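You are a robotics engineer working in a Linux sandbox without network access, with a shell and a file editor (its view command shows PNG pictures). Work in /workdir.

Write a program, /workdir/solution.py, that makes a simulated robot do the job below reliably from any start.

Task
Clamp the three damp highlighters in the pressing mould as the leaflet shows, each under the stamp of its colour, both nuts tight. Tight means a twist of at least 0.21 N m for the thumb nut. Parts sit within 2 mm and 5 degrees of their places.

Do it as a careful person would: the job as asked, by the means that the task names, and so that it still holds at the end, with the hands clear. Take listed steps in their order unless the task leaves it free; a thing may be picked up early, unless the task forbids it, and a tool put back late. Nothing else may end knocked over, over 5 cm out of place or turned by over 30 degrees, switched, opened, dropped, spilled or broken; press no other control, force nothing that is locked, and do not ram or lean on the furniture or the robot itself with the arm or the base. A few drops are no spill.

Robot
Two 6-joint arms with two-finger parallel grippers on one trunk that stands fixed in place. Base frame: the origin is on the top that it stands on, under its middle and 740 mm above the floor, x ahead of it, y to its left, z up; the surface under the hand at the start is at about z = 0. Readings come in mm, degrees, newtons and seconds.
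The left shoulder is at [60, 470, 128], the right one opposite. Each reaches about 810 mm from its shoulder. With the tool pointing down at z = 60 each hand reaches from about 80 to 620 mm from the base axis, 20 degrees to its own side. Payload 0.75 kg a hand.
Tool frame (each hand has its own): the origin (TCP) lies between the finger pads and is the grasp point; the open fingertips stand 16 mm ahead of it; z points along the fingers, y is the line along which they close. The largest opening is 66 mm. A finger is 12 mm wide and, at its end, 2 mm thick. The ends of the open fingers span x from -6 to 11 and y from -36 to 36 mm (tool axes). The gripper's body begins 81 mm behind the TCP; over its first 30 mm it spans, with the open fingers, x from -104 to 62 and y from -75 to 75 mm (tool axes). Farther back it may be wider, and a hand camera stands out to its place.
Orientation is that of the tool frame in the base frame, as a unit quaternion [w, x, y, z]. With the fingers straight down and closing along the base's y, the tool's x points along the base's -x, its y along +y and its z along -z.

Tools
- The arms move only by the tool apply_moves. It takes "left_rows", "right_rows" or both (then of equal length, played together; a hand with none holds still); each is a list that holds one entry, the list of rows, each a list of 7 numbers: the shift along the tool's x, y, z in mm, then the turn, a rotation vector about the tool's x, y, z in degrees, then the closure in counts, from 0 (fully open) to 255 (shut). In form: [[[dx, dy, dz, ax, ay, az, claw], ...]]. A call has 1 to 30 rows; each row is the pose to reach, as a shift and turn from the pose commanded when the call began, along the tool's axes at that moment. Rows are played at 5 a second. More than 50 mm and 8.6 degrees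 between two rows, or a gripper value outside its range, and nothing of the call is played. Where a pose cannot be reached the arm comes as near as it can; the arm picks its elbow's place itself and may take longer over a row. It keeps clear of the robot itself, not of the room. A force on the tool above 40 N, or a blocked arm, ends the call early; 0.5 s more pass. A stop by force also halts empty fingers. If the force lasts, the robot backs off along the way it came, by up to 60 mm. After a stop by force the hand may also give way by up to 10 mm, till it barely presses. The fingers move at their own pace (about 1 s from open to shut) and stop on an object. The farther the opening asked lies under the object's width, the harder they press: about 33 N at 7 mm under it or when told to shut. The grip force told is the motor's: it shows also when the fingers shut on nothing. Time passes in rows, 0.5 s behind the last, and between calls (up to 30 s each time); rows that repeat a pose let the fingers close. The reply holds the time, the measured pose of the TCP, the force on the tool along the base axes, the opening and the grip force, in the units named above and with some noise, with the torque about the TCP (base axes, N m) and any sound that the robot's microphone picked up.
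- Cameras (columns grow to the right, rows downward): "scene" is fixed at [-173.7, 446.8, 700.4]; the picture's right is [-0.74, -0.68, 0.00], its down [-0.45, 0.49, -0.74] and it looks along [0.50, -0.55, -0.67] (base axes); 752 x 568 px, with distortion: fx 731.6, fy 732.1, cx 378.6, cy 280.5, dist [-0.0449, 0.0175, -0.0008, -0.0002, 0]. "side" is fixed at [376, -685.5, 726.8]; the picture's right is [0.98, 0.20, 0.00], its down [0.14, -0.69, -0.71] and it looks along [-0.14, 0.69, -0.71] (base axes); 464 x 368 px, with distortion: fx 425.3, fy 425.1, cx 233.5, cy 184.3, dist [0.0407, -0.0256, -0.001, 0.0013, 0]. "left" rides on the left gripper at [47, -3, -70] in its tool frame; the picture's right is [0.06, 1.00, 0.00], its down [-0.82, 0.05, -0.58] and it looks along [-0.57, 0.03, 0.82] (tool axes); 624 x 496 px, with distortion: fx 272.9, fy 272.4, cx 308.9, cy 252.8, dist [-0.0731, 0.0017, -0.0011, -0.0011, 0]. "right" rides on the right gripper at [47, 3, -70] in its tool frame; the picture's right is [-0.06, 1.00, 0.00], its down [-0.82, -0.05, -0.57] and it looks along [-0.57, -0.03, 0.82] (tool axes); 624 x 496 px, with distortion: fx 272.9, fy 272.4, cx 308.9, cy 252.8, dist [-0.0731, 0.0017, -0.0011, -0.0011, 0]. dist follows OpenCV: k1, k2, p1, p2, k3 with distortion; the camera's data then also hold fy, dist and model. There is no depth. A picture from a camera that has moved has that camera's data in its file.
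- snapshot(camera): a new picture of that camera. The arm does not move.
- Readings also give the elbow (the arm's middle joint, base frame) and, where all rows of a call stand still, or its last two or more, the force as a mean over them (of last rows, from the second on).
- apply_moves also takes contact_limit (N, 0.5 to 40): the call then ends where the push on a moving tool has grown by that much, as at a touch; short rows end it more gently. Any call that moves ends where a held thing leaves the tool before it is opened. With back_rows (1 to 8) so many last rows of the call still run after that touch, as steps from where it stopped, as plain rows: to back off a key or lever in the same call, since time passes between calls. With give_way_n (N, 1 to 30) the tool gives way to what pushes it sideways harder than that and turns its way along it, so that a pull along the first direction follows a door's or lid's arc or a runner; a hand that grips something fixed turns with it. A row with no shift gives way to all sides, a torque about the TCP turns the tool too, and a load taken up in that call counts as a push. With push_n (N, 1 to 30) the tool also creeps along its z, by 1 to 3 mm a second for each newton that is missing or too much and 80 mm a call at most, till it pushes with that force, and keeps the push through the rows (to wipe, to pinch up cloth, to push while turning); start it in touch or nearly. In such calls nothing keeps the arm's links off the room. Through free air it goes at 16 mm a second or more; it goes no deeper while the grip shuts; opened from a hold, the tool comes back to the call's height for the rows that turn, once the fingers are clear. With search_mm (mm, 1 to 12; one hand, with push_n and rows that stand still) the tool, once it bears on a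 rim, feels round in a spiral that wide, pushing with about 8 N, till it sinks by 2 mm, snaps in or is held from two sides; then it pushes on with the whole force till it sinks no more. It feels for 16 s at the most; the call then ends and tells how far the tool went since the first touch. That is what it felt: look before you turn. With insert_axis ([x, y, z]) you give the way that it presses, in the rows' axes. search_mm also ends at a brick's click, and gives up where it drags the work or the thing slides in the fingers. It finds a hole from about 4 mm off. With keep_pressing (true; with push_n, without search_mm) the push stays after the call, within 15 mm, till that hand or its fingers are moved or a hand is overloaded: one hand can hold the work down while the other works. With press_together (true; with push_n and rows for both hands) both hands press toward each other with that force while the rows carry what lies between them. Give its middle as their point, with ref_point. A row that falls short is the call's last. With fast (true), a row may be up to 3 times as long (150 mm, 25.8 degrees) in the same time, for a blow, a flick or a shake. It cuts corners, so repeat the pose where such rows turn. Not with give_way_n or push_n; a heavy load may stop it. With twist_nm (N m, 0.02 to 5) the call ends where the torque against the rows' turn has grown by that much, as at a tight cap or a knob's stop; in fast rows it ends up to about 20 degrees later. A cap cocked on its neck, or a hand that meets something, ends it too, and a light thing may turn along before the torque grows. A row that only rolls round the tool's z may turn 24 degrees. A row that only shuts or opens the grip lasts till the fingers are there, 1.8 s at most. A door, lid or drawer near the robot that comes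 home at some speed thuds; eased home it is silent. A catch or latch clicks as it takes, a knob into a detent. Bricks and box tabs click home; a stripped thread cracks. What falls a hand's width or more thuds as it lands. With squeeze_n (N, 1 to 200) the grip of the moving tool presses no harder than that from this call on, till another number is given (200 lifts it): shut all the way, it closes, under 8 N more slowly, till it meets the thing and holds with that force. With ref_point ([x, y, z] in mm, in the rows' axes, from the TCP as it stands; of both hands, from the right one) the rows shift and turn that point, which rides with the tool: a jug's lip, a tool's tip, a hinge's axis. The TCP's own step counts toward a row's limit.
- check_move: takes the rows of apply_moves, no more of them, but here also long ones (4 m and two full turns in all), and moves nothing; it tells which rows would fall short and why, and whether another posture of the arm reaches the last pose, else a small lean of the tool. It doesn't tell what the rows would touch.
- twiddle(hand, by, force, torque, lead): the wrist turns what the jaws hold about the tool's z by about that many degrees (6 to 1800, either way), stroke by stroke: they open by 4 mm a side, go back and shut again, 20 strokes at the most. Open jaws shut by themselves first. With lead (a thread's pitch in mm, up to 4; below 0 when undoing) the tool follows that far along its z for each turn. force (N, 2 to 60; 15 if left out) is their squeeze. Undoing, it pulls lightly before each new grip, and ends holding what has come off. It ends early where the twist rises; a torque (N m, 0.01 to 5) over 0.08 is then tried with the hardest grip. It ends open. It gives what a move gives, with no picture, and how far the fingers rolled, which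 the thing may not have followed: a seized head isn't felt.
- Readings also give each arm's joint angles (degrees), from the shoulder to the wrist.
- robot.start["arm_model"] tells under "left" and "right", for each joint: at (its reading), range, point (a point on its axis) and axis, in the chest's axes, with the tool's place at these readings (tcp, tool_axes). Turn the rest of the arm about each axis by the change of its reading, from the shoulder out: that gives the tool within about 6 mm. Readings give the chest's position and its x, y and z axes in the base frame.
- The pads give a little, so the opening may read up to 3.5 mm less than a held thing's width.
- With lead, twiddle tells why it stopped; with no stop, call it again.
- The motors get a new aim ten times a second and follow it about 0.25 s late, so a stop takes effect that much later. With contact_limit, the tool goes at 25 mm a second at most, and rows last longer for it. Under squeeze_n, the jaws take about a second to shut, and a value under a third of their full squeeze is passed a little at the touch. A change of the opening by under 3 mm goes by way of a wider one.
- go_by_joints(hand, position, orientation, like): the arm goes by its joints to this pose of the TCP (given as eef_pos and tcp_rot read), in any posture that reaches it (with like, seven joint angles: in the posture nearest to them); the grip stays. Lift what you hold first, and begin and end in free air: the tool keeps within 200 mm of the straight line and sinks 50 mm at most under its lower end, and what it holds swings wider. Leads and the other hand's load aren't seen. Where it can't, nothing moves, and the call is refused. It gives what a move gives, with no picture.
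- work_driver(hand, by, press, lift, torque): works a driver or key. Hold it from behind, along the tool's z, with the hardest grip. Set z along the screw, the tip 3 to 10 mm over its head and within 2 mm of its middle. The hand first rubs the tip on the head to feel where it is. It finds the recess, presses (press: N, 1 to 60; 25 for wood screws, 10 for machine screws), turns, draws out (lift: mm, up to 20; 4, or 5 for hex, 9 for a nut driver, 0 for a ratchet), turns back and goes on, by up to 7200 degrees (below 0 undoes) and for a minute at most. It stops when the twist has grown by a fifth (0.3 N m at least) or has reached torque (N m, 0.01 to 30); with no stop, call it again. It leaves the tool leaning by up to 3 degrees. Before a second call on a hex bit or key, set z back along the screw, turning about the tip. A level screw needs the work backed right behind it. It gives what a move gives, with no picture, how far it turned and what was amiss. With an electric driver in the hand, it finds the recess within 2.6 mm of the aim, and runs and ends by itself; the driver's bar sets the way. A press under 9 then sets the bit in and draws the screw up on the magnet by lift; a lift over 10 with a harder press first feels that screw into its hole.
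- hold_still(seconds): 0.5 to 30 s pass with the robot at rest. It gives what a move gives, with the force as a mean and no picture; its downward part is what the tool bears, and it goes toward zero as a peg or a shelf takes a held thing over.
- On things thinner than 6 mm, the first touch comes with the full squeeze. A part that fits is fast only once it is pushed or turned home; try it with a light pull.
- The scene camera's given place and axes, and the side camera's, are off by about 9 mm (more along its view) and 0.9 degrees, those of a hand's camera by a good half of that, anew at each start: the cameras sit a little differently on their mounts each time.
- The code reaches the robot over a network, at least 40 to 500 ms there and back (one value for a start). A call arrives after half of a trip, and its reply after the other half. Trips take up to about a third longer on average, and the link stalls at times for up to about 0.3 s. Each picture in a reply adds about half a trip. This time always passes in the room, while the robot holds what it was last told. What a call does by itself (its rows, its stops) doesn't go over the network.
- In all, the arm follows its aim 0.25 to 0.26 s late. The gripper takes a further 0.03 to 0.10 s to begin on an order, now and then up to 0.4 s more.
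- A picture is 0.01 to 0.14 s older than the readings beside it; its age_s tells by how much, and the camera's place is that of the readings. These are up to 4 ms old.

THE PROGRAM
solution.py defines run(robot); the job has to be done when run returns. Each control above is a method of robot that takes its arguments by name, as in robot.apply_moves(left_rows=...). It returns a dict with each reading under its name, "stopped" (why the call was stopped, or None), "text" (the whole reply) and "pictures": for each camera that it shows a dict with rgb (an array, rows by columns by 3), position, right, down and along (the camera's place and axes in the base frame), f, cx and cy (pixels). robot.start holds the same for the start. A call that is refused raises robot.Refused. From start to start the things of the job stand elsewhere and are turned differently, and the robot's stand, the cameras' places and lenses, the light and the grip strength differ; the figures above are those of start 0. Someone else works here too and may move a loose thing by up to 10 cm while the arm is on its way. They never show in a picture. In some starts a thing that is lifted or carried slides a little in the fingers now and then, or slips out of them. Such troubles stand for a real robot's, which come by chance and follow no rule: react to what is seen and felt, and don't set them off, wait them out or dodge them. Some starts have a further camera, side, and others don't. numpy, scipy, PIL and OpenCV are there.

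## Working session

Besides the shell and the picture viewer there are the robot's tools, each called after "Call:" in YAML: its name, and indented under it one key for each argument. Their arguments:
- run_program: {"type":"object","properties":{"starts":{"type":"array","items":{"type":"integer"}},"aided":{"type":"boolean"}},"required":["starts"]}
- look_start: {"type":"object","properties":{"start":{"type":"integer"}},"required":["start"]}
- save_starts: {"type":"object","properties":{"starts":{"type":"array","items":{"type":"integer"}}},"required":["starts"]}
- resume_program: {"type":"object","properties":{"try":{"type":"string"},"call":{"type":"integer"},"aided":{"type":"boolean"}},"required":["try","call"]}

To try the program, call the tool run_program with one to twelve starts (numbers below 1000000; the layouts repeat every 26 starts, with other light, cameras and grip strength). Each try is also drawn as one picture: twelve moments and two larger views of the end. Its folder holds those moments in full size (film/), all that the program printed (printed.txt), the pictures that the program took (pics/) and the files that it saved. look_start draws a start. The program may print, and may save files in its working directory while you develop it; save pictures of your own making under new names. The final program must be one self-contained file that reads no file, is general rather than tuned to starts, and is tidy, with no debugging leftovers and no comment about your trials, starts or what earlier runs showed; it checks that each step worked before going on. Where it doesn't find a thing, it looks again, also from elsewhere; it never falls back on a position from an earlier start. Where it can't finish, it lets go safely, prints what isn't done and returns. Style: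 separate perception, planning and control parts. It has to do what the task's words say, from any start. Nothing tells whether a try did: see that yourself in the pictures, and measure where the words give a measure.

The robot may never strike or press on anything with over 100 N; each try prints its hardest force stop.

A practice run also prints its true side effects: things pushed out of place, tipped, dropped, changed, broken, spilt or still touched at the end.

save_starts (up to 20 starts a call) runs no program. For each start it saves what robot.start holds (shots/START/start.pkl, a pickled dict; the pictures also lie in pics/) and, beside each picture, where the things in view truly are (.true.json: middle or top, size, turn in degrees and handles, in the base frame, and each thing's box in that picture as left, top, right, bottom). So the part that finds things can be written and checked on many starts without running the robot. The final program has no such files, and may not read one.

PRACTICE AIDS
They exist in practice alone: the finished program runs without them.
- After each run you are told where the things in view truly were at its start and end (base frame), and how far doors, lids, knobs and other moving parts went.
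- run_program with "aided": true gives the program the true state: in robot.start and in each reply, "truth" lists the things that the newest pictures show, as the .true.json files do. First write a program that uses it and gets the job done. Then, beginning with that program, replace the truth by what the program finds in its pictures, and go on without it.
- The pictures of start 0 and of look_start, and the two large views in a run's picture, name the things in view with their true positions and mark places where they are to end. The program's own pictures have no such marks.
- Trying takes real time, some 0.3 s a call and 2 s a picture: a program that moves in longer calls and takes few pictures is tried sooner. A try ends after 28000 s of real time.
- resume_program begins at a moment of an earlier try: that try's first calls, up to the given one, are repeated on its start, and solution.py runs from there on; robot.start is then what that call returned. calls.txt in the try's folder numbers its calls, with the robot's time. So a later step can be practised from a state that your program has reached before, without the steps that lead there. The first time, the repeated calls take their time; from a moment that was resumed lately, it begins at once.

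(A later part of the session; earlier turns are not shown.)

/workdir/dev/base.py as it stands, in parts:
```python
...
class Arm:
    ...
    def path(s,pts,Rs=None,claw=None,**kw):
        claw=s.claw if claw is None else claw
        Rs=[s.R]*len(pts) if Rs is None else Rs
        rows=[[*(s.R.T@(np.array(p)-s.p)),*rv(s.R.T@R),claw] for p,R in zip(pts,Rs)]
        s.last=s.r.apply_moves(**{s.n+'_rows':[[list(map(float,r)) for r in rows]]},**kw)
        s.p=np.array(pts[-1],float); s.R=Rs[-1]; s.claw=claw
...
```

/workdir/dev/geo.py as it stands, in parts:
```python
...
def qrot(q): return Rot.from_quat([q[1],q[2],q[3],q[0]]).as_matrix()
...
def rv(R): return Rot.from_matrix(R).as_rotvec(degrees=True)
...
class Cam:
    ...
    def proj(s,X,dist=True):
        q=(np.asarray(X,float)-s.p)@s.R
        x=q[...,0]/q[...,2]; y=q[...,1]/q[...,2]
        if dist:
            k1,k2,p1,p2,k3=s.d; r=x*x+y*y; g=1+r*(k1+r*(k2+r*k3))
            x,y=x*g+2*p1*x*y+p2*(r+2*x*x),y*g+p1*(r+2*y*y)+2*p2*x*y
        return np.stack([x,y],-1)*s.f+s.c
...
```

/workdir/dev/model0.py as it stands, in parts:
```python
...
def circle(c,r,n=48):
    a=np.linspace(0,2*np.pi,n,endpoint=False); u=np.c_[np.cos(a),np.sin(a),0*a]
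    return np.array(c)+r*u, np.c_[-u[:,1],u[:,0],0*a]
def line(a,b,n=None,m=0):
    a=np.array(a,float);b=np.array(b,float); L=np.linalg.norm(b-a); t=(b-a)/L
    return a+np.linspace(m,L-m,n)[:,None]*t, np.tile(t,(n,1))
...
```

```bash
cd /workdir/dev; cat > g0.py <<'E'
from geo import *
from PIL import Image
for n in ['f0','v00','v02','v04','v10','v11','v13','v15','v18','v21','v22','v24','v25','v26','v27','v30']:
    d=pickle.load(open(f'../runs/004_start0/{n}.pkl','rb')); h=d['hand']; c=Cam(d['pic']); R=qrot(d['read'][h+'_tcp_rot']); p=d['read'][h+'_eef_pos']
    print(n,c.p-p-R@np.array([47,3 if h=='right' else -3,-70.7]),rv(R.T@c.R))
ims=[]
for s,cam,h in [(0,'scene','right'),(3,'scene','left'),(5,'scene','right'),(2,'scene','right'),(6,'scene','left'),(7,'scene','right'),(8,'scene','left'),(9,'scene','right')]:
    t=pickle.load(open(f'../shots/{s}/start.pkl','rb')); c=Cam(t['pictures'][cam]); R=qrot(t[h+'_tcp_rot']); p=np.array(t[h+'_eef_pos'])
    u=c.proj(p+R@[0,0,-70]); r=140*c.f[0]/np.linalg.norm(p-c.p)
    im=Image.fromarray((255*(c.pic['rgb']/255)**0.6).astype('uint8')).crop((u[0]-r,u[1]-r,u[0]+r,u[1]+r)).resize((420,420),Image.BICUBIC); ims.append(np.array(im))
Image.fromarray(np.vstack([np.hstack(ims[:4]),np.hstack(ims[4:])])).save('../pics/t1.png')
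E
python3 g0.py
```

```text
f0 [0.84 0.21 0.79] [-26.93 -28.41  90.18]
v00 [1.22 0.19 0.47] [-26.94 -28.36  90.25]
v02 [ 1.06 -0.02  0.19] [-26.87 -28.62  90.17]
v04 [ 1.29 -0.42  0.5 ] [-26.89 -28.68  90.15]
v10 [ 0.35 -0.02  0.24] [-27.22 -28.52  89.95]
v11 [0.8  0.19 0.46] [-26.92 -28.47  90.18]
v13 [ 1.12 -0.02  0.58] [-26.96 -28.68  90.21]
v15 [0.96 0.06 0.51] [-26.94 -28.51  90.16]
v18 [0.77 0.18 0.58] [-26.87 -28.53  90.3 ]
v21 [0.74 0.25 0.46] [-26.91 -28.56  90.15]
v22 [1.   0.47 0.28] [-26.89 -28.56  90.26]
v24 [1.46 0.27 0.45] [-26.85 -28.55  90.17]
v25 [1.43 0.17 0.6 ] [-26.95 -28.5   90.11]
v26 [-0.65 -0.35 -0.4 ] [-28.07 -26.46  83.59]
v27 [-0.37  0.33 -0.34] [-27.96 -26.45  83.59]
v30 [-0.27  0.02 -0.04] [-28.11 -26.42  83.7 ]
```

View /workdir/pics/t1.png

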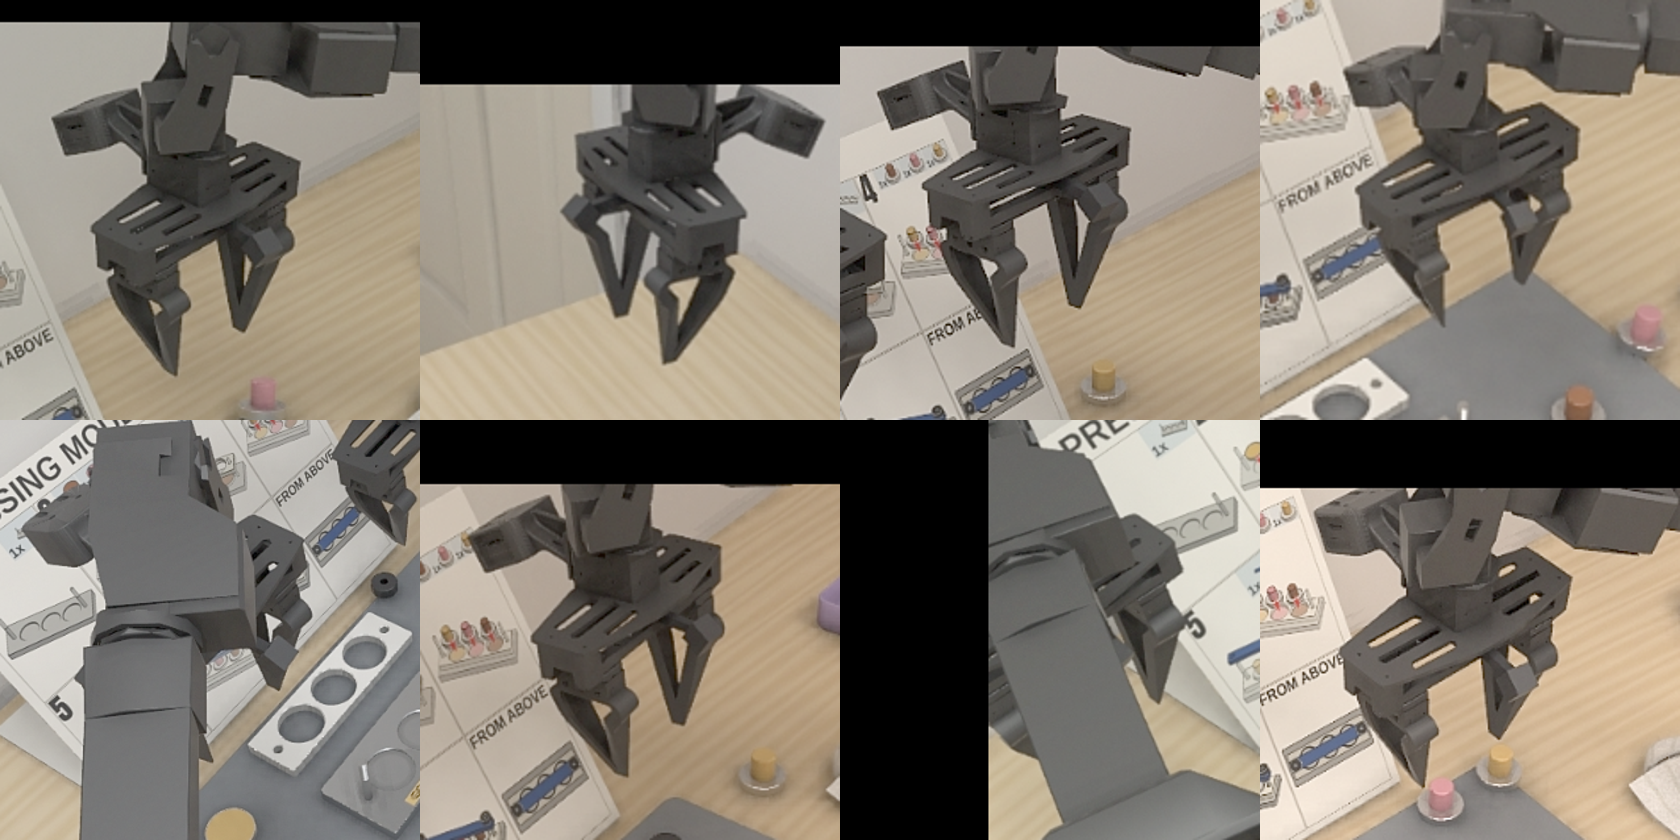

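```bash
cd /workdir; mkdir -p src; cat > src/a_geom.py <<'E'
"""Clamps three highlighter pans in the pressing mould.

Order of work, as on the leaflet: pans, guide plate, stamps, clamp bar, thumb nuts.
Lengths are in millimetres and angles in degrees; a pose is a 4 x 4 matrix.
"""
import itertools

import cv2
import numpy as np
from scipy import ndimage
from scipy.spatial import cKDTree

# --------------------------------------------------------------------------------------
# Geometry
# --------------------------------------------------------------------------------------

RAD = np.pi / 180
UP = np.array([0.0, 0.0, 1.0])


def unit(v):
    return v / np.maximum(np.linalg.norm(v, axis=-1, keepdims=True), 1e-12)


def wrap(angle, period=360.0):
    return (angle + period / 2) % period - period / 2


def rotation(vector):
    """The matrix of a rotation vector."""
    return cv2.Rodrigues(np.asarray(vector, float) * RAD)[0]


def rotation_vector(matrix):
    half = np.array([matrix[2, 1] - matrix[1, 2], matrix[0, 2] - matrix[2, 0],
                     matrix[1, 0] - matrix[0, 1]]) / 2
    cosine = (np.trace(matrix) - 1) / 2
    if cosine < -0.99:
        return cv2.Rodrigues(np.ascontiguousarray(matrix))[0].ravel() / RAD
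    return unit(half) * np.arctan2(np.linalg.norm(half), cosine) / RAD


def pose(position=(0, 0, 0), turn=(0, 0, 0)):
    """A pose from a position and a rotation vector or matrix."""
    result = np.eye(4)
    result[:3, :3] = turn if np.ndim(turn) == 2 else rotation(turn)
    result[:3, 3] = position
    return result


def level_pose(x, y, z, yaw=0.0):
    return pose((x, y, z), (0, 0, yaw))


def quaternion_pose(position, quaternion):
    w, axis = quaternion[0], np.array(quaternion[1:], float)
    return pose(position, unit(axis) * 2 * np.arctan2(np.linalg.norm(axis), w) / RAD)


def inverse(frame):
    return pose(-frame[:3, :3].T @ frame[:3, 3], frame[:3, :3].T)


def transform(frame, points):
    return np.asarray(points, float) @ frame[:3, :3].T + frame[:3, 3]


def nudged(frame, change):
    """The pose shifted by change[:3] and turned about its origin by change[3:] (outer axes)."""
    return pose(frame[:3, 3] + change[:3], rotation(change[3:]) @ frame[:3, :3])


def shifted(frame, x=0.0, y=0.0, z=0.0):
    return pose((x, y, z)) @ frame


def difference(goal, frame):
    """The change for which nudged(frame, change) is the goal."""
    return np.r_[goal[:3, 3] - frame[:3, 3], rotation_vector(goal[:3, :3] @ frame[:3, :3].T)]


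def yaw_of(frame):
    return np.arctan2(frame[1, 0], frame[0, 0]) / RAD


def tilt_of(frame):
    return np.arccos(np.clip(frame[2, 2], -1, 1)) / RAD


def distance(first, second):
    return float(np.linalg.norm(first[:3, 3] - second[:3, 3]))


def box_corners(low, high):
    return np.array(list(itertools.product(*zip(low, high))), float)


class Kinematics:
    """The chain of one arm, as the motors' readings describe it."""

    def __init__(self, start, hand):
        model = start["arm_model"][hand]
        chest = pose(start["chest position"], np.array(start["chest axes"], float).T)
        self.used = [j for j, axis in enumerate(model["axis"]) if any(axis)]
        self.home = np.array(model["at"], float)[self.used]
        self.limits = np.array(model["range"], float)[self.used]
        self.axes = unit(np.array(model["axis"], float)[self.used]) @ chest[:3, :3].T
        self.points = transform(chest, np.array(model["point"], float)[self.used])
        left, _, right = np.linalg.svd(np.array(model["tool_axes"], float).T)
        self.tool = chest @ pose(model["tcp"], left @ right)
        self.shoulder, elbow, wrist = self.points[[1, 2, 4]]
        self.length = np.linalg.norm(elbow - self.shoulder) + np.linalg.norm(wrist - elbow)
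        self.wrist_in_tool = transform(inverse(self.tool), wrist)

    def chain(self, joints):
        """The tool's pose, and a point on each joint's axis with its direction."""
        turn, shift = np.eye(3), np.zeros(3)
        points, axes = np.empty((6, 3)), np.empty((6, 3))
        for j, (axis, point) in enumerate(zip(self.axes, self.points)):
            points[j], axes[j] = turn @ point + shift, turn @ axis
            turn = turn @ rotation(axis * (joints[j] - self.home[j]))
            shift = points[j] - turn @ point
        return pose(shift, turn) @ self.tool, points, axes

    def forward(self, joints):
        return self.chain(joints)[0]

    def jacobian(self, joints):
        tool, points, axes = self.chain(joints)
        return tool, np.vstack([np.cross(axes, tool[:3, 3] - points).T * RAD, axes.T])

    def solve(self, goal, joints):
        """The joints near the given ones that bring the tool to the goal."""
        joints = np.array(joints, float)
        for _ in range(40):
            tool, jacobian = self.jacobian(joints)
            error = difference(goal, tool)
            step = np.linalg.solve(jacobian.T @ jacobian + 1e-4 * np.eye(6), jacobian.T @ error)
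            largest = np.abs(step).max()
            joints += step * min(1.0, 20.0 / max(largest, 1e-9))
            if largest < 1e-3:
                break
        return joints

    def spare_reach(self, tool):
        """By how much the arm is short of being stretched straight at this tool pose."""
        return self.length - np.linalg.norm(transform(tool, self.wrist_in_tool) - self.shoulder)


E
cat > dev/e3.py <<'E'
import pickle
def run(robot):
    np.set_printoptions(suppress=True,precision=2,linewidth=200)
    log=[]
    DOWN=np.diag([-1.,1,-1])
    for hand,other,goals in [('right','left',[pose((295,-30,125),rotation((0,0,70))@DOWN),pose((250,-250,80),rotation((0,0,50))@DOWN)])]:
        K=Kinematics(robot.start,hand)
        robot.apply_moves(left_rows=[[[12*k,15*k,0,0,0,0,0] for k in range(1,11)]])
        st={'T':quaternion_pose(robot.start[hand+'_eef_pos'],robot.start[hand+'_tcp_rot'])}
        st['q']=K.solve(st['T'],K.home)
        def go(qs,tag,**kw):
            rows=[]
            for q in qs:
                D=inverse(st['T'])@K.forward(q); rows.append([*map(float,D[:3,3]),*map(float,rotation_vector(D[:3,:3])),0])
            r=robot.apply_moves(**{hand+'_rows':[rows]},**kw); st['T']=K.forward(qs[-1]); st['q']=qs[-1]
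            qr=K.solve(quaternion_pose(r[hand+'_eef_pos'],r[hand+'_tcp_rot']),qs[-1])
            log.append((tag,qs[-1].copy(),qr,r['time_s'],np.array(r[hand+'_joint angles'])[K.used])); return qr
        for G in goals:
            q0=K.solve(G,st['q']); a=st['q'].copy()
            go([a+(q0-a)*k/16 for k in range(1,17)],'big')
            st_=np.array([.05,.2,.12,.1,.1,.1])
            for sgn,n in((1,14),(-1,28),(1,24)):
                for k in range(n): go([st['q']+sgn*st_],'stair')
            for k in range(3): go([st['q']],'wait')
            rng=np.random.default_rng(0)
            for k in range(40):
                d=rng.choice([-1,1],6)*rng.uniform(0,1,6)*np.array([1,4,3,2,2,2]); 
                if k%2: go([q0+d],'rand1')
                else:
                    a=st['q'].copy(); go([a+(q0+d-a)*i/4 for i in range(1,5)],'rand4')
                if k%4>1: go([st['q']],'wait')
    pickle.dump(log,open('log.pkl','wb'))
E
cat src/a_geom.py dev/e3.py > solution.py
```

```text
(no output)
```

Call:
run_program:
  starts: [0,3]

```text
start 0: the program crashed; ended at 76 s after 73 calls; force stops 0; side effects: none; picture: runs/005_start0/film.png
truly, at the start (base frame, mm): damp gold pan middle [380.0, 168.0, 19.0], turned 90.0 degrees; gold stamp middle [409.0, -196.0, 24.0], turned -56.0 degrees; damp rose pan middle [220.0, 168.0, 19.0], turned 90.0 degrees; rose stamp middle [433.0, -296.0, 22.0], turned 137.0 degrees; damp bronze pan middle [300.0, 168.0, 19.0], turned 90.0 degrees; bronze stamp middle [117.0, -206.0, 16.0], turned 38.0 degrees; guide plate middle [400.0, -10.0, 14.0], turned -90.0 degrees; clamp bar middle [195.0, -10.0, 13.0], turned -90.0 degrees; thumb nut middle [103.0, -329.0, 9.0], turned -165.0 degrees; thumb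 nut middle [308.0, -274.0, 17.0], turned 81.0 degrees; mould base middle [295.0, -10.0, 46.0], turned -90.0 degrees; grey work board middle [300.0, -10.0, 8.0], turned -90.0 degrees; mould leaflet middle [559.0, 52.0, 133.0], turned -89.0 degrees; white wash cloth middle [255.0, -442.0, 19.0]
truly, at the end (base frame, mm): damp gold pan middle [380.0, 168.0, 19.0], turned 90.0 degrees; gold stamp middle [409.0, -196.0, 24.0], turned -56.0 degrees; damp rose pan middle [220.0, 168.0, 19.0], turned 90.0 degrees; rose stamp middle [433.0, -296.0, 22.0], turned 137.0 degrees; damp bronze pan middle [300.0, 168.0, 19.0], turned 90.0 degrees; bronze stamp middle [117.0, -206.0, 16.0], turned 38.0 degrees; guide plate middle [400.0, -10.0, 14.0], turned -90.0 degrees; clamp bar middle [195.0, -10.0, 13.0], turned -90.0 degrees; thumb nut middle [103.0, -329.0, 9.0], turned -165.0 degrees; thumb nut middle [308.0, -274.0, 17.0], turned 81.0 degrees; mould base middle [295.0, -10.0, 46.0], turned -90.0 degrees; grey work board middle [300.0, -10.0, 8.0], turned -90.0 degrees; mould leaflet middle [559.0, 52.0, 133.0], turned -89.0 degrees; white wash cloth middle [255.0, -442.0, 19.0]
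Traceback (most recent call last):
  File "solution.py", line 177, in run
    if k%2: go([q0+d],'rand1')
            ~~^^^^^^^^^^^^^^^^
  File "solution.py", line 164, in go
    r=robot.apply_moves(**{hand+'_rows':[rows]},**kw); st['T']=K.forward(qs[-1]); st['q']=qs[-1]
Refused: row 1 steps farther than a row can; nothing moved

start 3: the program crashed; ended at 62 s after 73 calls; force stops 0; side effects: none; picture: runs/005_start3/film.png
truly, at the start (base frame, mm): damp gold pan middle [380.0, 168.0, 19.0], turned 90.0 degrees; gold stamp middle [212.0, 16.0, 24.0], turned 154.0 degrees; damp rose pan middle [220.0, 168.0, 19.0], turned 90.0 degrees; rose stamp middle [310.0, -194.0, 24.0], turned 64.0 degrees; damp bronze pan middle [300.0, 168.0, 19.0], turned 90.0 degrees; bronze stamp middle [116.0, 57.0, 16.0], turned 53.0 degrees; guide plate middle [400.0, -10.0, 14.0], turned -90.0 degrees; clamp bar middle [138.0, -140.0, 12.0], turned -179.0 degrees; thumb nut middle [202.0, -231.0, 17.0], turned 91.0 degrees; thumb nut middle [273.0, -278.0, 17.0], turned 107.0 degrees; mould base middle [295.0, -10.0, 46.0], turned -90.0 degrees; grey work board middle [300.0, -10.0, 8.0], turned -90.0 degrees; mould leaflet middle [565.0, -10.0, 133.0], turned -90.0 degrees; white wash cloth middle [255.0, -442.0, 19.0]
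truly, at the end (base frame, mm): damp gold pan middle [380.0, 168.0, 19.0], turned 90.0 degrees; gold stamp middle [212.0, 16.0, 24.0], turned 154.0 degrees; damp rose pan middle [220.0, 168.0, 19.0], turned 90.0 degrees; rose stamp middle [310.0, -194.0, 24.0], turned 64.0 degrees; damp bronze pan middle [300.0, 168.0, 19.0], turned 90.0 degrees; bronze stamp middle [116.0, 57.0, 16.0], turned 53.0 degrees; guide plate middle [400.0, -10.0, 14.0], turned -90.0 degrees; clamp bar middle [138.0, -140.0, 12.0], turned -179.0 degrees; thumb nut middle [202.0, -231.0, 17.0], turned 91.0 degrees; thumb nut middle [273.0, -278.0, 17.0], turned 107.0 degrees; mould base middle [295.0, -10.0, 46.0], turned -90.0 degrees; grey work board middle [300.0, -10.0, 8.0], turned -90.0 degrees; mould leaflet middle [565.0, -10.0, 133.0], turned -90.0 degrees; white wash cloth middle [255.0, -442.0, 19.0]
Traceback (most recent call last):
  File "solution.py", line 177, in run
    if k%2: go([q0+d],'rand1')
            ~~^^^^^^^^^^^^^^^^
  File "solution.py", line 164, in go
    r=robot.apply_moves(**{hand+'_rows':[rows]},**kw); st['T']=K.forward(qs[-1]); st['q']=qs[-1]
Refused: row 1 steps farther than a row can; nothing moved
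```

```bash
cd /workdir; ls runs; python3 -c "import matplotlib; print(matplotlib.__version__)"
```

```text
003_start0
004_start0
005_start0
005_start3Traceback (most recent call last):
  File "<string>", line 1, in <module>
    import matplotlib; print(matplotlib.__version__)
    ^^^^^^^^^^^^^^^^^
ModuleNotFoundError: No module named 'matplotlib'
```

```bash
cd /workdir; sed -i 's/np.array(\[1,4,3,2,2,2\])/np.array([.6,1.3,1.0,1,1,1])/' dev/e3.py; cat src/a_geom.py dev/e3.py > solution.py
```

```text
(no output)
```

Call:
run_program:
  starts: [3]
  aided: true

```text
start 3: the program ran to its end; ended at 234 s after 261 calls; force stops 0; side effects: none; picture: runs/006_start3/film.png
truly, at the start (base frame, mm): damp gold pan middle [380.0, 168.0, 19.0], turned 90.0 degrees; gold stamp middle [212.0, 16.0, 24.0], turned 154.0 degrees; damp rose pan middle [220.0, 168.0, 19.0], turned 90.0 degrees; rose stamp middle [310.0, -194.0, 24.0], turned 64.0 degrees; damp bronze pan middle [300.0, 168.0, 19.0], turned 90.0 degrees; bronze stamp middle [116.0, 57.0, 16.0], turned 53.0 degrees; guide plate middle [400.0, -10.0, 14.0], turned -90.0 degrees; clamp bar middle [138.0, -140.0, 12.0], turned -179.0 degrees; thumb nut middle [202.0, -231.0, 17.0], turned 91.0 degrees; thumb nut middle [273.0, -278.0, 17.0], turned 107.0 degrees; mould base middle [295.0, -10.0, 46.0], turned -90.0 degrees; grey work board middle [300.0, -10.0, 8.0], turned -90.0 degrees; mould leaflet middle [565.0, -10.0, 133.0], turned -90.0 degrees; white wash cloth middle [255.0, -442.0, 19.0]
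truly, at the end (base frame, mm): damp gold pan middle [380.0, 168.0, 19.0], turned 90.0 degrees; gold stamp middle [212.0, 16.0, 24.0], turned 154.0 degrees; damp rose pan middle [220.0, 168.0, 19.0], turned 90.0 degrees; rose stamp middle [310.0, -194.0, 24.0], turned 64.0 degrees; damp bronze pan middle [300.0, 168.0, 19.0], turned 90.0 degrees; bronze stamp middle [116.0, 57.0, 16.0], turned 53.0 degrees; guide plate middle [400.0, -10.0, 14.0], turned -90.0 degrees; clamp bar middle [138.0, -140.0, 12.0], turned -179.0 degrees; thumb nut middle [202.0, -231.0, 17.0], turned 91.0 degrees; thumb nut middle [273.0, -278.0, 17.0], turned 107.0 degrees; white wash cloth middle [255.0, -442.0, 19.0]; mould base middle [295.0, -10.0, 46.0], turned -90.0 degrees; grey work board middle [300.0, -10.0, 8.0], turned -90.0 degrees; mould leaflet middle [565.0, -10.0, 133.0], turned -90.0 degrees
```

```bash
cd /workdir; cat > dev/plot.py <<'E'
import numpy as np, cv2
def plot(series,w=900,h=200,title=''):
    im=np.full((h,w,3),255,np.uint8); lo=min(np.min(s) for s in series); hi=max(np.max(s) for s in series); n=max(len(s) for s in series)
    Y=lambda v:int(h-8-(v-lo)/(hi-lo+1e-9)*(h-24))
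    cv2.line(im,(0,Y(0)),(w,Y(0)),(200,200,200),1)
    for s,c in zip(series,[(255,0,0),(0,0,255),(0,160,0),(0,0,0)]):
        P=np.array([[int(5+i*(w-10)/n),Y(v)] for i,v in enumerate(s)]); cv2.polylines(im,[P],False,c,1,cv2.LINE_AA)
        for p in P: cv2.circle(im,tuple(map(int,p)),2,c,-1)
    cv2.putText(im,f'{title} {lo:.2f}..{hi:.2f}',(5,14),0,.5,(0,0,0)); return im
E
cd dev; python3 -c "
from plot import *; import pickle,glob; from PIL import Image
log=pickle.load(open(sorted(glob.glob('../runs/*/log.pkl'))[-1],'rb'))
n=len(log)//2; cols=[]
for L in(log[:n],log[n:]):
    C=np.array([l[1] for l in L]); R=np.array([l[2] for l in L])
    cols.append(np.vstack([plot([C[:,j]-C[0,j],R[:,j]-C[0,j],R[:,j]-C[:,j]],title=f'j{j}') for j in range(6)]))
Image.fromarray(np.hstack(cols)).save('../pics/t1.png')
"
```

```text
(no output)
```

View /workdir/pics/t1.png

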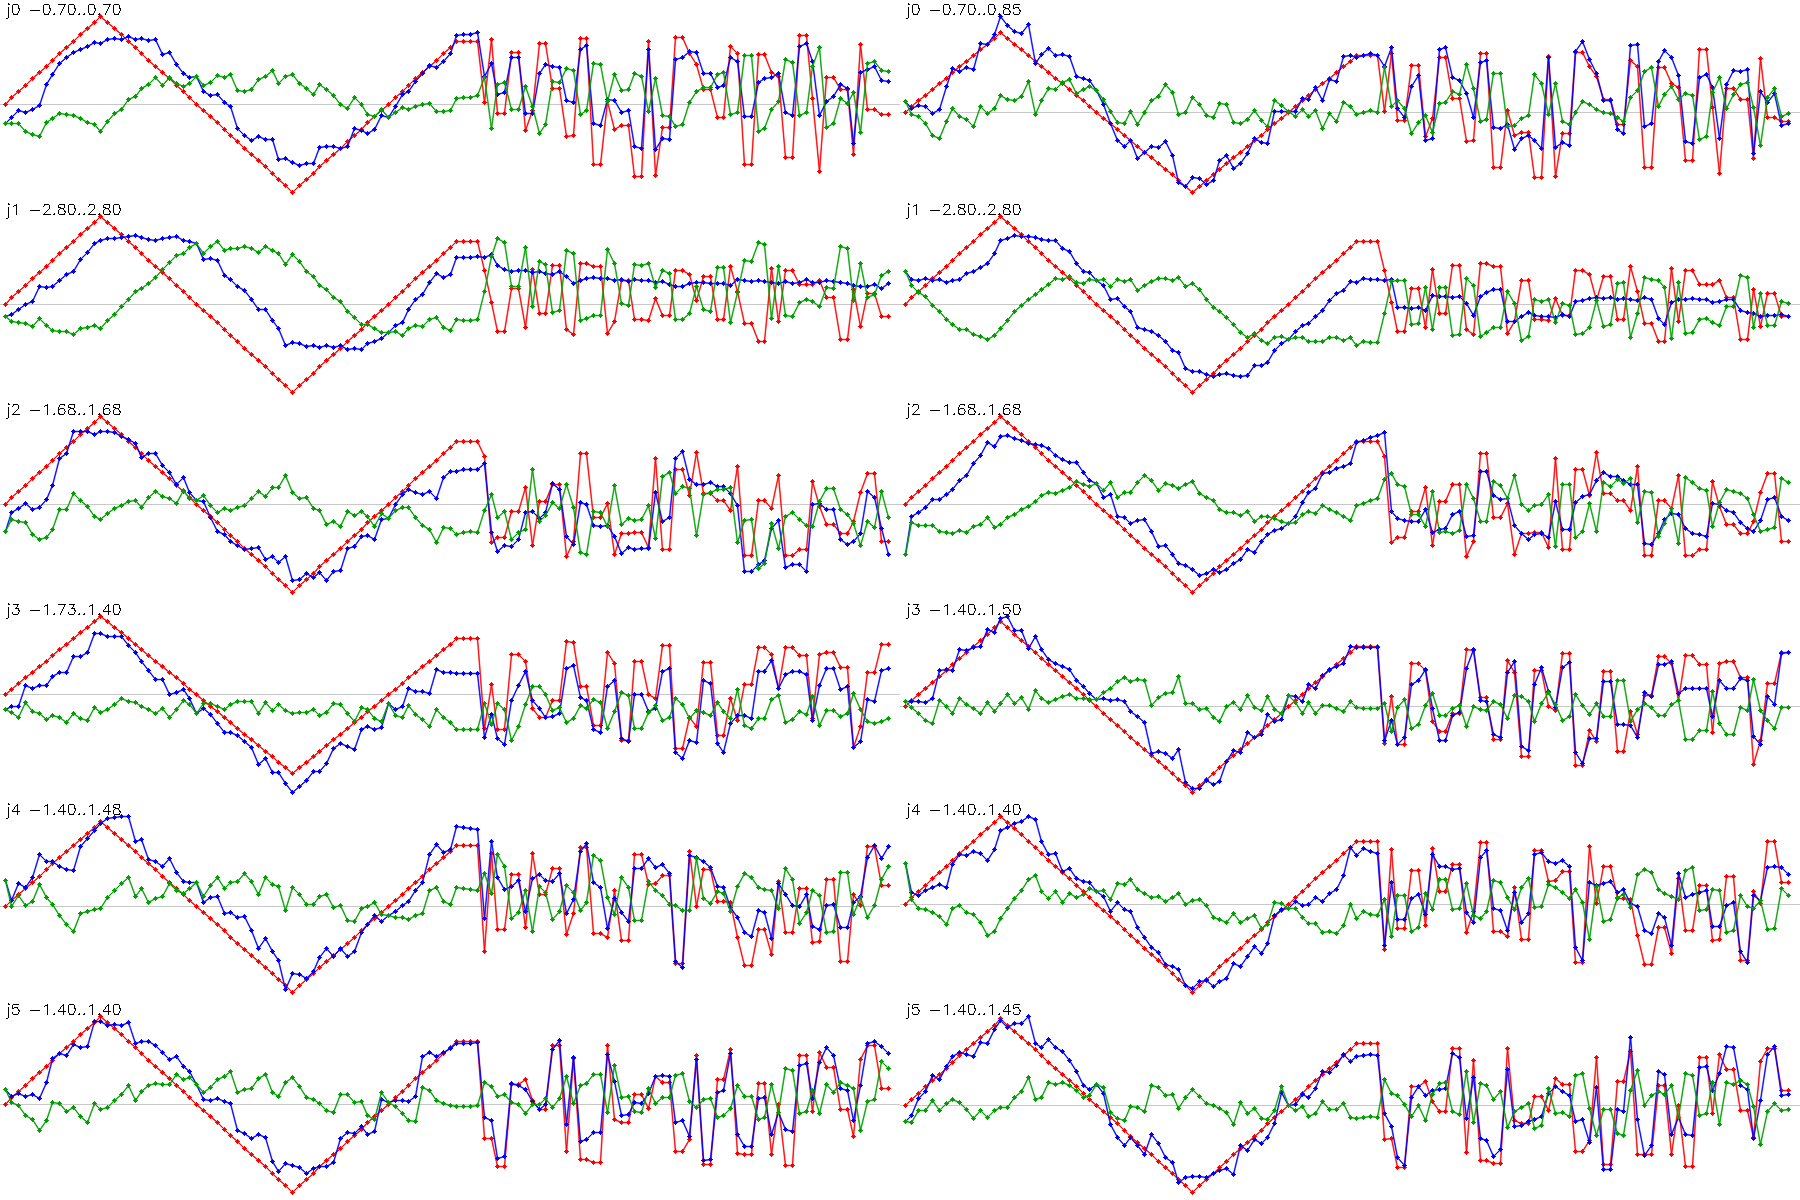

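```bash
cd /workdir/dev; cat > t.py <<'E'
import sys; sys.path.insert(0,'../src')
from a_geom import *
import pickle,glob
np.set_printoptions(suppress=True,precision=2,linewidth=200)
log=pickle.load(open('../runs/006_start3/log.pkl','rb')); K=Kinematics(pickle.load(open('../shots/3/start.pkl','rb')),'right')
n=len(log)//2
for L in (log[:n],log[n:]):
    C=np.array([l[1] for l in L]); R=np.array([l[2] for l in L]); J=np.array([l[4] for l in L])
    print('ik - joint reading',(R-J).mean(0),(R-J).std(0))
    E=np.array([difference(K.forward(r),K.forward(c)) for r,c in zip(R,C)])
    idx=np.r_[30:42,58:66]
    print('cart step sd',np.std(E[idx+1]-E[idx],0),'joint step sd',np.std((R-C)[idx+1]-(R-C)[idx],0))
    print('cart 4step sd',np.std(E[idx]-E[idx-4],0))
for i in list(range(28,44))+list(range(64,70)): print(i,log[i][0],E[i],(J-C)[i],L[i][3])
E
python3 t.py
```

```text
ik - joint reading [-0.   -0.03  0.05  0.01 -0.03 -0.01] [0.03 0.05 0.08 0.05 0.07 0.06]
cart step sd [0.44 0.46 1.18 0.24 0.19 0.16] joint step sd [0.05 0.2  0.16 0.14 0.2  0.18]
cart 4step sd [0.59 0.64 1.34 0.21 0.13 0.22]
ik - joint reading [-0.   -0.02  0.02 -0.01  0.    0.01] [0.05 0.04 0.05 0.06 0.06 0.08]
cart step sd [0.59 0.5  0.6  0.12 0.19 0.14] joint step sd [0.1  0.15 0.14 0.17 0.13 0.16]
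cart 4step sd [0.64 0.67 0.71 0.16 0.18 0.18]
28 stair [-3.5  -2.   -5.5  -0.95  0.95 -0.2 ] [0.22 0.77 0.4  0.1  0.19 0.27] 144.1
29 stair [-2.94 -1.38 -5.06 -0.81  0.97 -0.3 ] [0.07 0.77 0.32 0.2  0.19 0.37] 144.8
30 stair [-2.87 -1.86 -4.73 -0.62  0.89 -0.04] [ 0.02  0.57  0.34  0.3   0.09 -0.13] 145.6
31 stair [-2.19 -1.32 -4.52 -0.68  1.07 -0.09] [-0.03  0.77  0.16  0.4   0.19 -0.23] 146.4
32 stair [-2.72 -1.68 -4.82 -0.69  1.15 -0.09] [ 0.02  0.77  0.18  0.4   0.29 -0.13] 147.1
33 stair [-3.13 -1.64 -5.03 -0.8   1.18 -0.19] [ 0.07  0.77  0.2   0.4   0.39 -0.03] 147.9
34 stair [-2.94 -2.18 -4.25 -0.55  1.   -0.28] [-0.08  0.47  0.32  0.4   0.29 -0.03] 148.7
35 stair [-3.75 -2.31 -5.58 -0.72  1.14 -0.13] [-0.03  0.67  0.44  0.5   0.29 -0.23] 149.4
36 stair [-2.75 -2.24 -5.93 -0.93  0.86 -0.24] [0.12 0.77 0.46 0.1  0.09 0.27] 150.2
37 stair [-2.55 -1.06 -5.48 -0.78  0.89 -0.23] [0.17 0.77 0.28 0.1  0.09 0.37] 151.0
38 stair [-3.44 -0.97 -6.15 -0.79  0.97 -0.02] [0.22 0.87 0.3  0.2  0.09 0.17] 151.8
39 stair [-3.12 -1.07 -5.63 -0.74  0.96 -0.11] [0.17 0.67 0.42 0.3  0.09 0.17] 152.6
40 stair [-2.9  -1.16 -6.03 -0.69  1.2  -0.2 ] [0.02 0.87 0.24 0.4  0.19 0.07] 153.3
41 stair [-1.77 -1.75 -4.83 -0.65  0.66 -0.16] [ 0.07  0.57  0.36 -0.   -0.01  0.17] 154.1
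42 stair [-2.64 -1.73 -5.65 -0.8   0.81 -0.16] [0.12 0.67 0.38 0.1  0.09 0.27] 154.9
43 stair [-1.27 -1.05 -3.43 -0.55  0.46 -0.06] [ 0.07  0.37  0.26 -0.1  -0.01  0.17] 155.6
64 stair [ 2.35  3.04  6.74  1.29 -1.19  0.09] [ 0.12 -1.13 -0.26 -0.1  -0.41  0.07] 172.0
65 stair [ 1.62  2.69  6.59  1.12 -0.84  0.19] [ 0.07 -1.03 -0.28 -0.   -0.01 -0.13] 172.8
66 stair [ 1.6   1.65  6.43  1.19 -1.01  0.2 ] [ 0.02 -1.23 -0.1  -0.   -0.11 -0.23] 173.6
67 wait [ 1.1   1.15  5.73  0.99 -0.85  0.2 ] [ 0.02 -1.23  0.1  -0.   -0.21 -0.23] 174.3
68 wait [ 0.9   1.05  5.53  0.99 -0.85  0.2 ] [ 0.02 -1.23  0.1  -0.   -0.21 -0.23] 175.1
69 wait [ 0.9   0.95  5.43  0.99 -0.85  0.2 ] [ 0.02 -1.23  0.1  -0.   -0.21 -0.23] 175.9
```

```bash
cd /workdir; cat > dev/e4.py <<'E'
import pickle
def run(robot):
    DOWN=np.diag([-1.,1,-1])
    tr=robot.start['truth']; M=np.array([t for t in tr if t['name']=='mould base'][0]['centre']); M[2]=0
    log=[]; T={h:quaternion_pose(robot.start[h+'_eef_pos'],robot.start[h+'_tcp_rot']) for h in('left','right')}; last={}
    def P(p,yaw,lean=0): return pose(p,rotation((0,0,yaw))@rotation((0,lean,0))@DOWN)
    def go(goals,claw):
        n=max(int(max(np.linalg.norm(difference(g,T[h])[:3])/40,np.linalg.norm(difference(g,T[h])[3:])/8))+1 for h,g in goals.items())
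        kw={}
        for h,g in goals.items():
            d=difference(g,T[h]); rows=[]
            for k in list(range(1,n+1))+[n]:
                D=inverse(T[h])@nudged(T[h],d*k/n); rows.append([*map(float,D[:3,3]),*map(float,rotation_vector(D[:3,:3])),claw])
            kw[h+'_rows']=[rows]; T[h]=g
        r=robot.apply_moves(**kw); last['r']=r
        for h,g in goals.items():
            e=np.linalg.norm(np.array(r[h+'_eef_pos'])-g[:3,3])
            if e>25: print('short',h,g[:3,3],r[h+'_eef_pos']); T[h]=quaternion_pose(r[h+'_eef_pos'],r[h+'_tcp_rot'])
    def snap(h,tag):
        r=robot.snapshot(camera=h); log.append(dict(tag=tag,hand=h,pic=r['pictures'][h],read={k:v for k,v in last['r'].items() if k not in('pictures','truth')}))
    go({'right':P((330,-250,250),0),'left':P((330,170,250),0)},255); snap('right','far'); snap('left','far')
    go({'right':P((170,-250,250),0),'left':P((170,170,250),0)},255); snap('right','near'); snap('left','near')
    go({'left':P((230,300,230),0)},0)
    for d,yaw,lean in [((-20,-40,150),0,0),((-10,-70,150),90,-12),((20,-50,150),170,0)]:
        go({'right':P(M+d,yaw,lean)},0); snap('right','mould')
    go({'right':P(M+(-20,-100,170),70)},0)
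    small=sorted([t for t in tr if 'stamp' in t['name']],key=lambda t:-t['tilt'])[:1]+sorted([t for t in tr if 'nut' in t['name']],key=lambda t:-t['tilt'])[:1]
    for t in small:
        c=np.array(t['centre'])
        if c[1]>0: continue
        go({'right':P((c[0],c[1],160),90 if c[0]<200 or c[0]>400 else 50)},0); go({'right':P((c[0],c[1],c[2]+65),90 if c[0]<200 or c[0]>400 else 50)},0); snap('right',t['name']); go({'right':P((c[0],c[1],160),70)},0)
    go({'right':P((230,-300,230),50)},0)
    for d,yaw,lean in [((-20,90,150),0,0),((-10,90,150),-90,-12),((10,100,150),-170,0)]:
        go({'left':P(M+d,yaw,lean)},0); snap('left','mould')
    pickle.dump(dict(start=robot.start,log=log),open('survey.pkl','wb'))
E
cat src/a_geom.py dev/e4.py > solution.py
```

```text
(no output)
```

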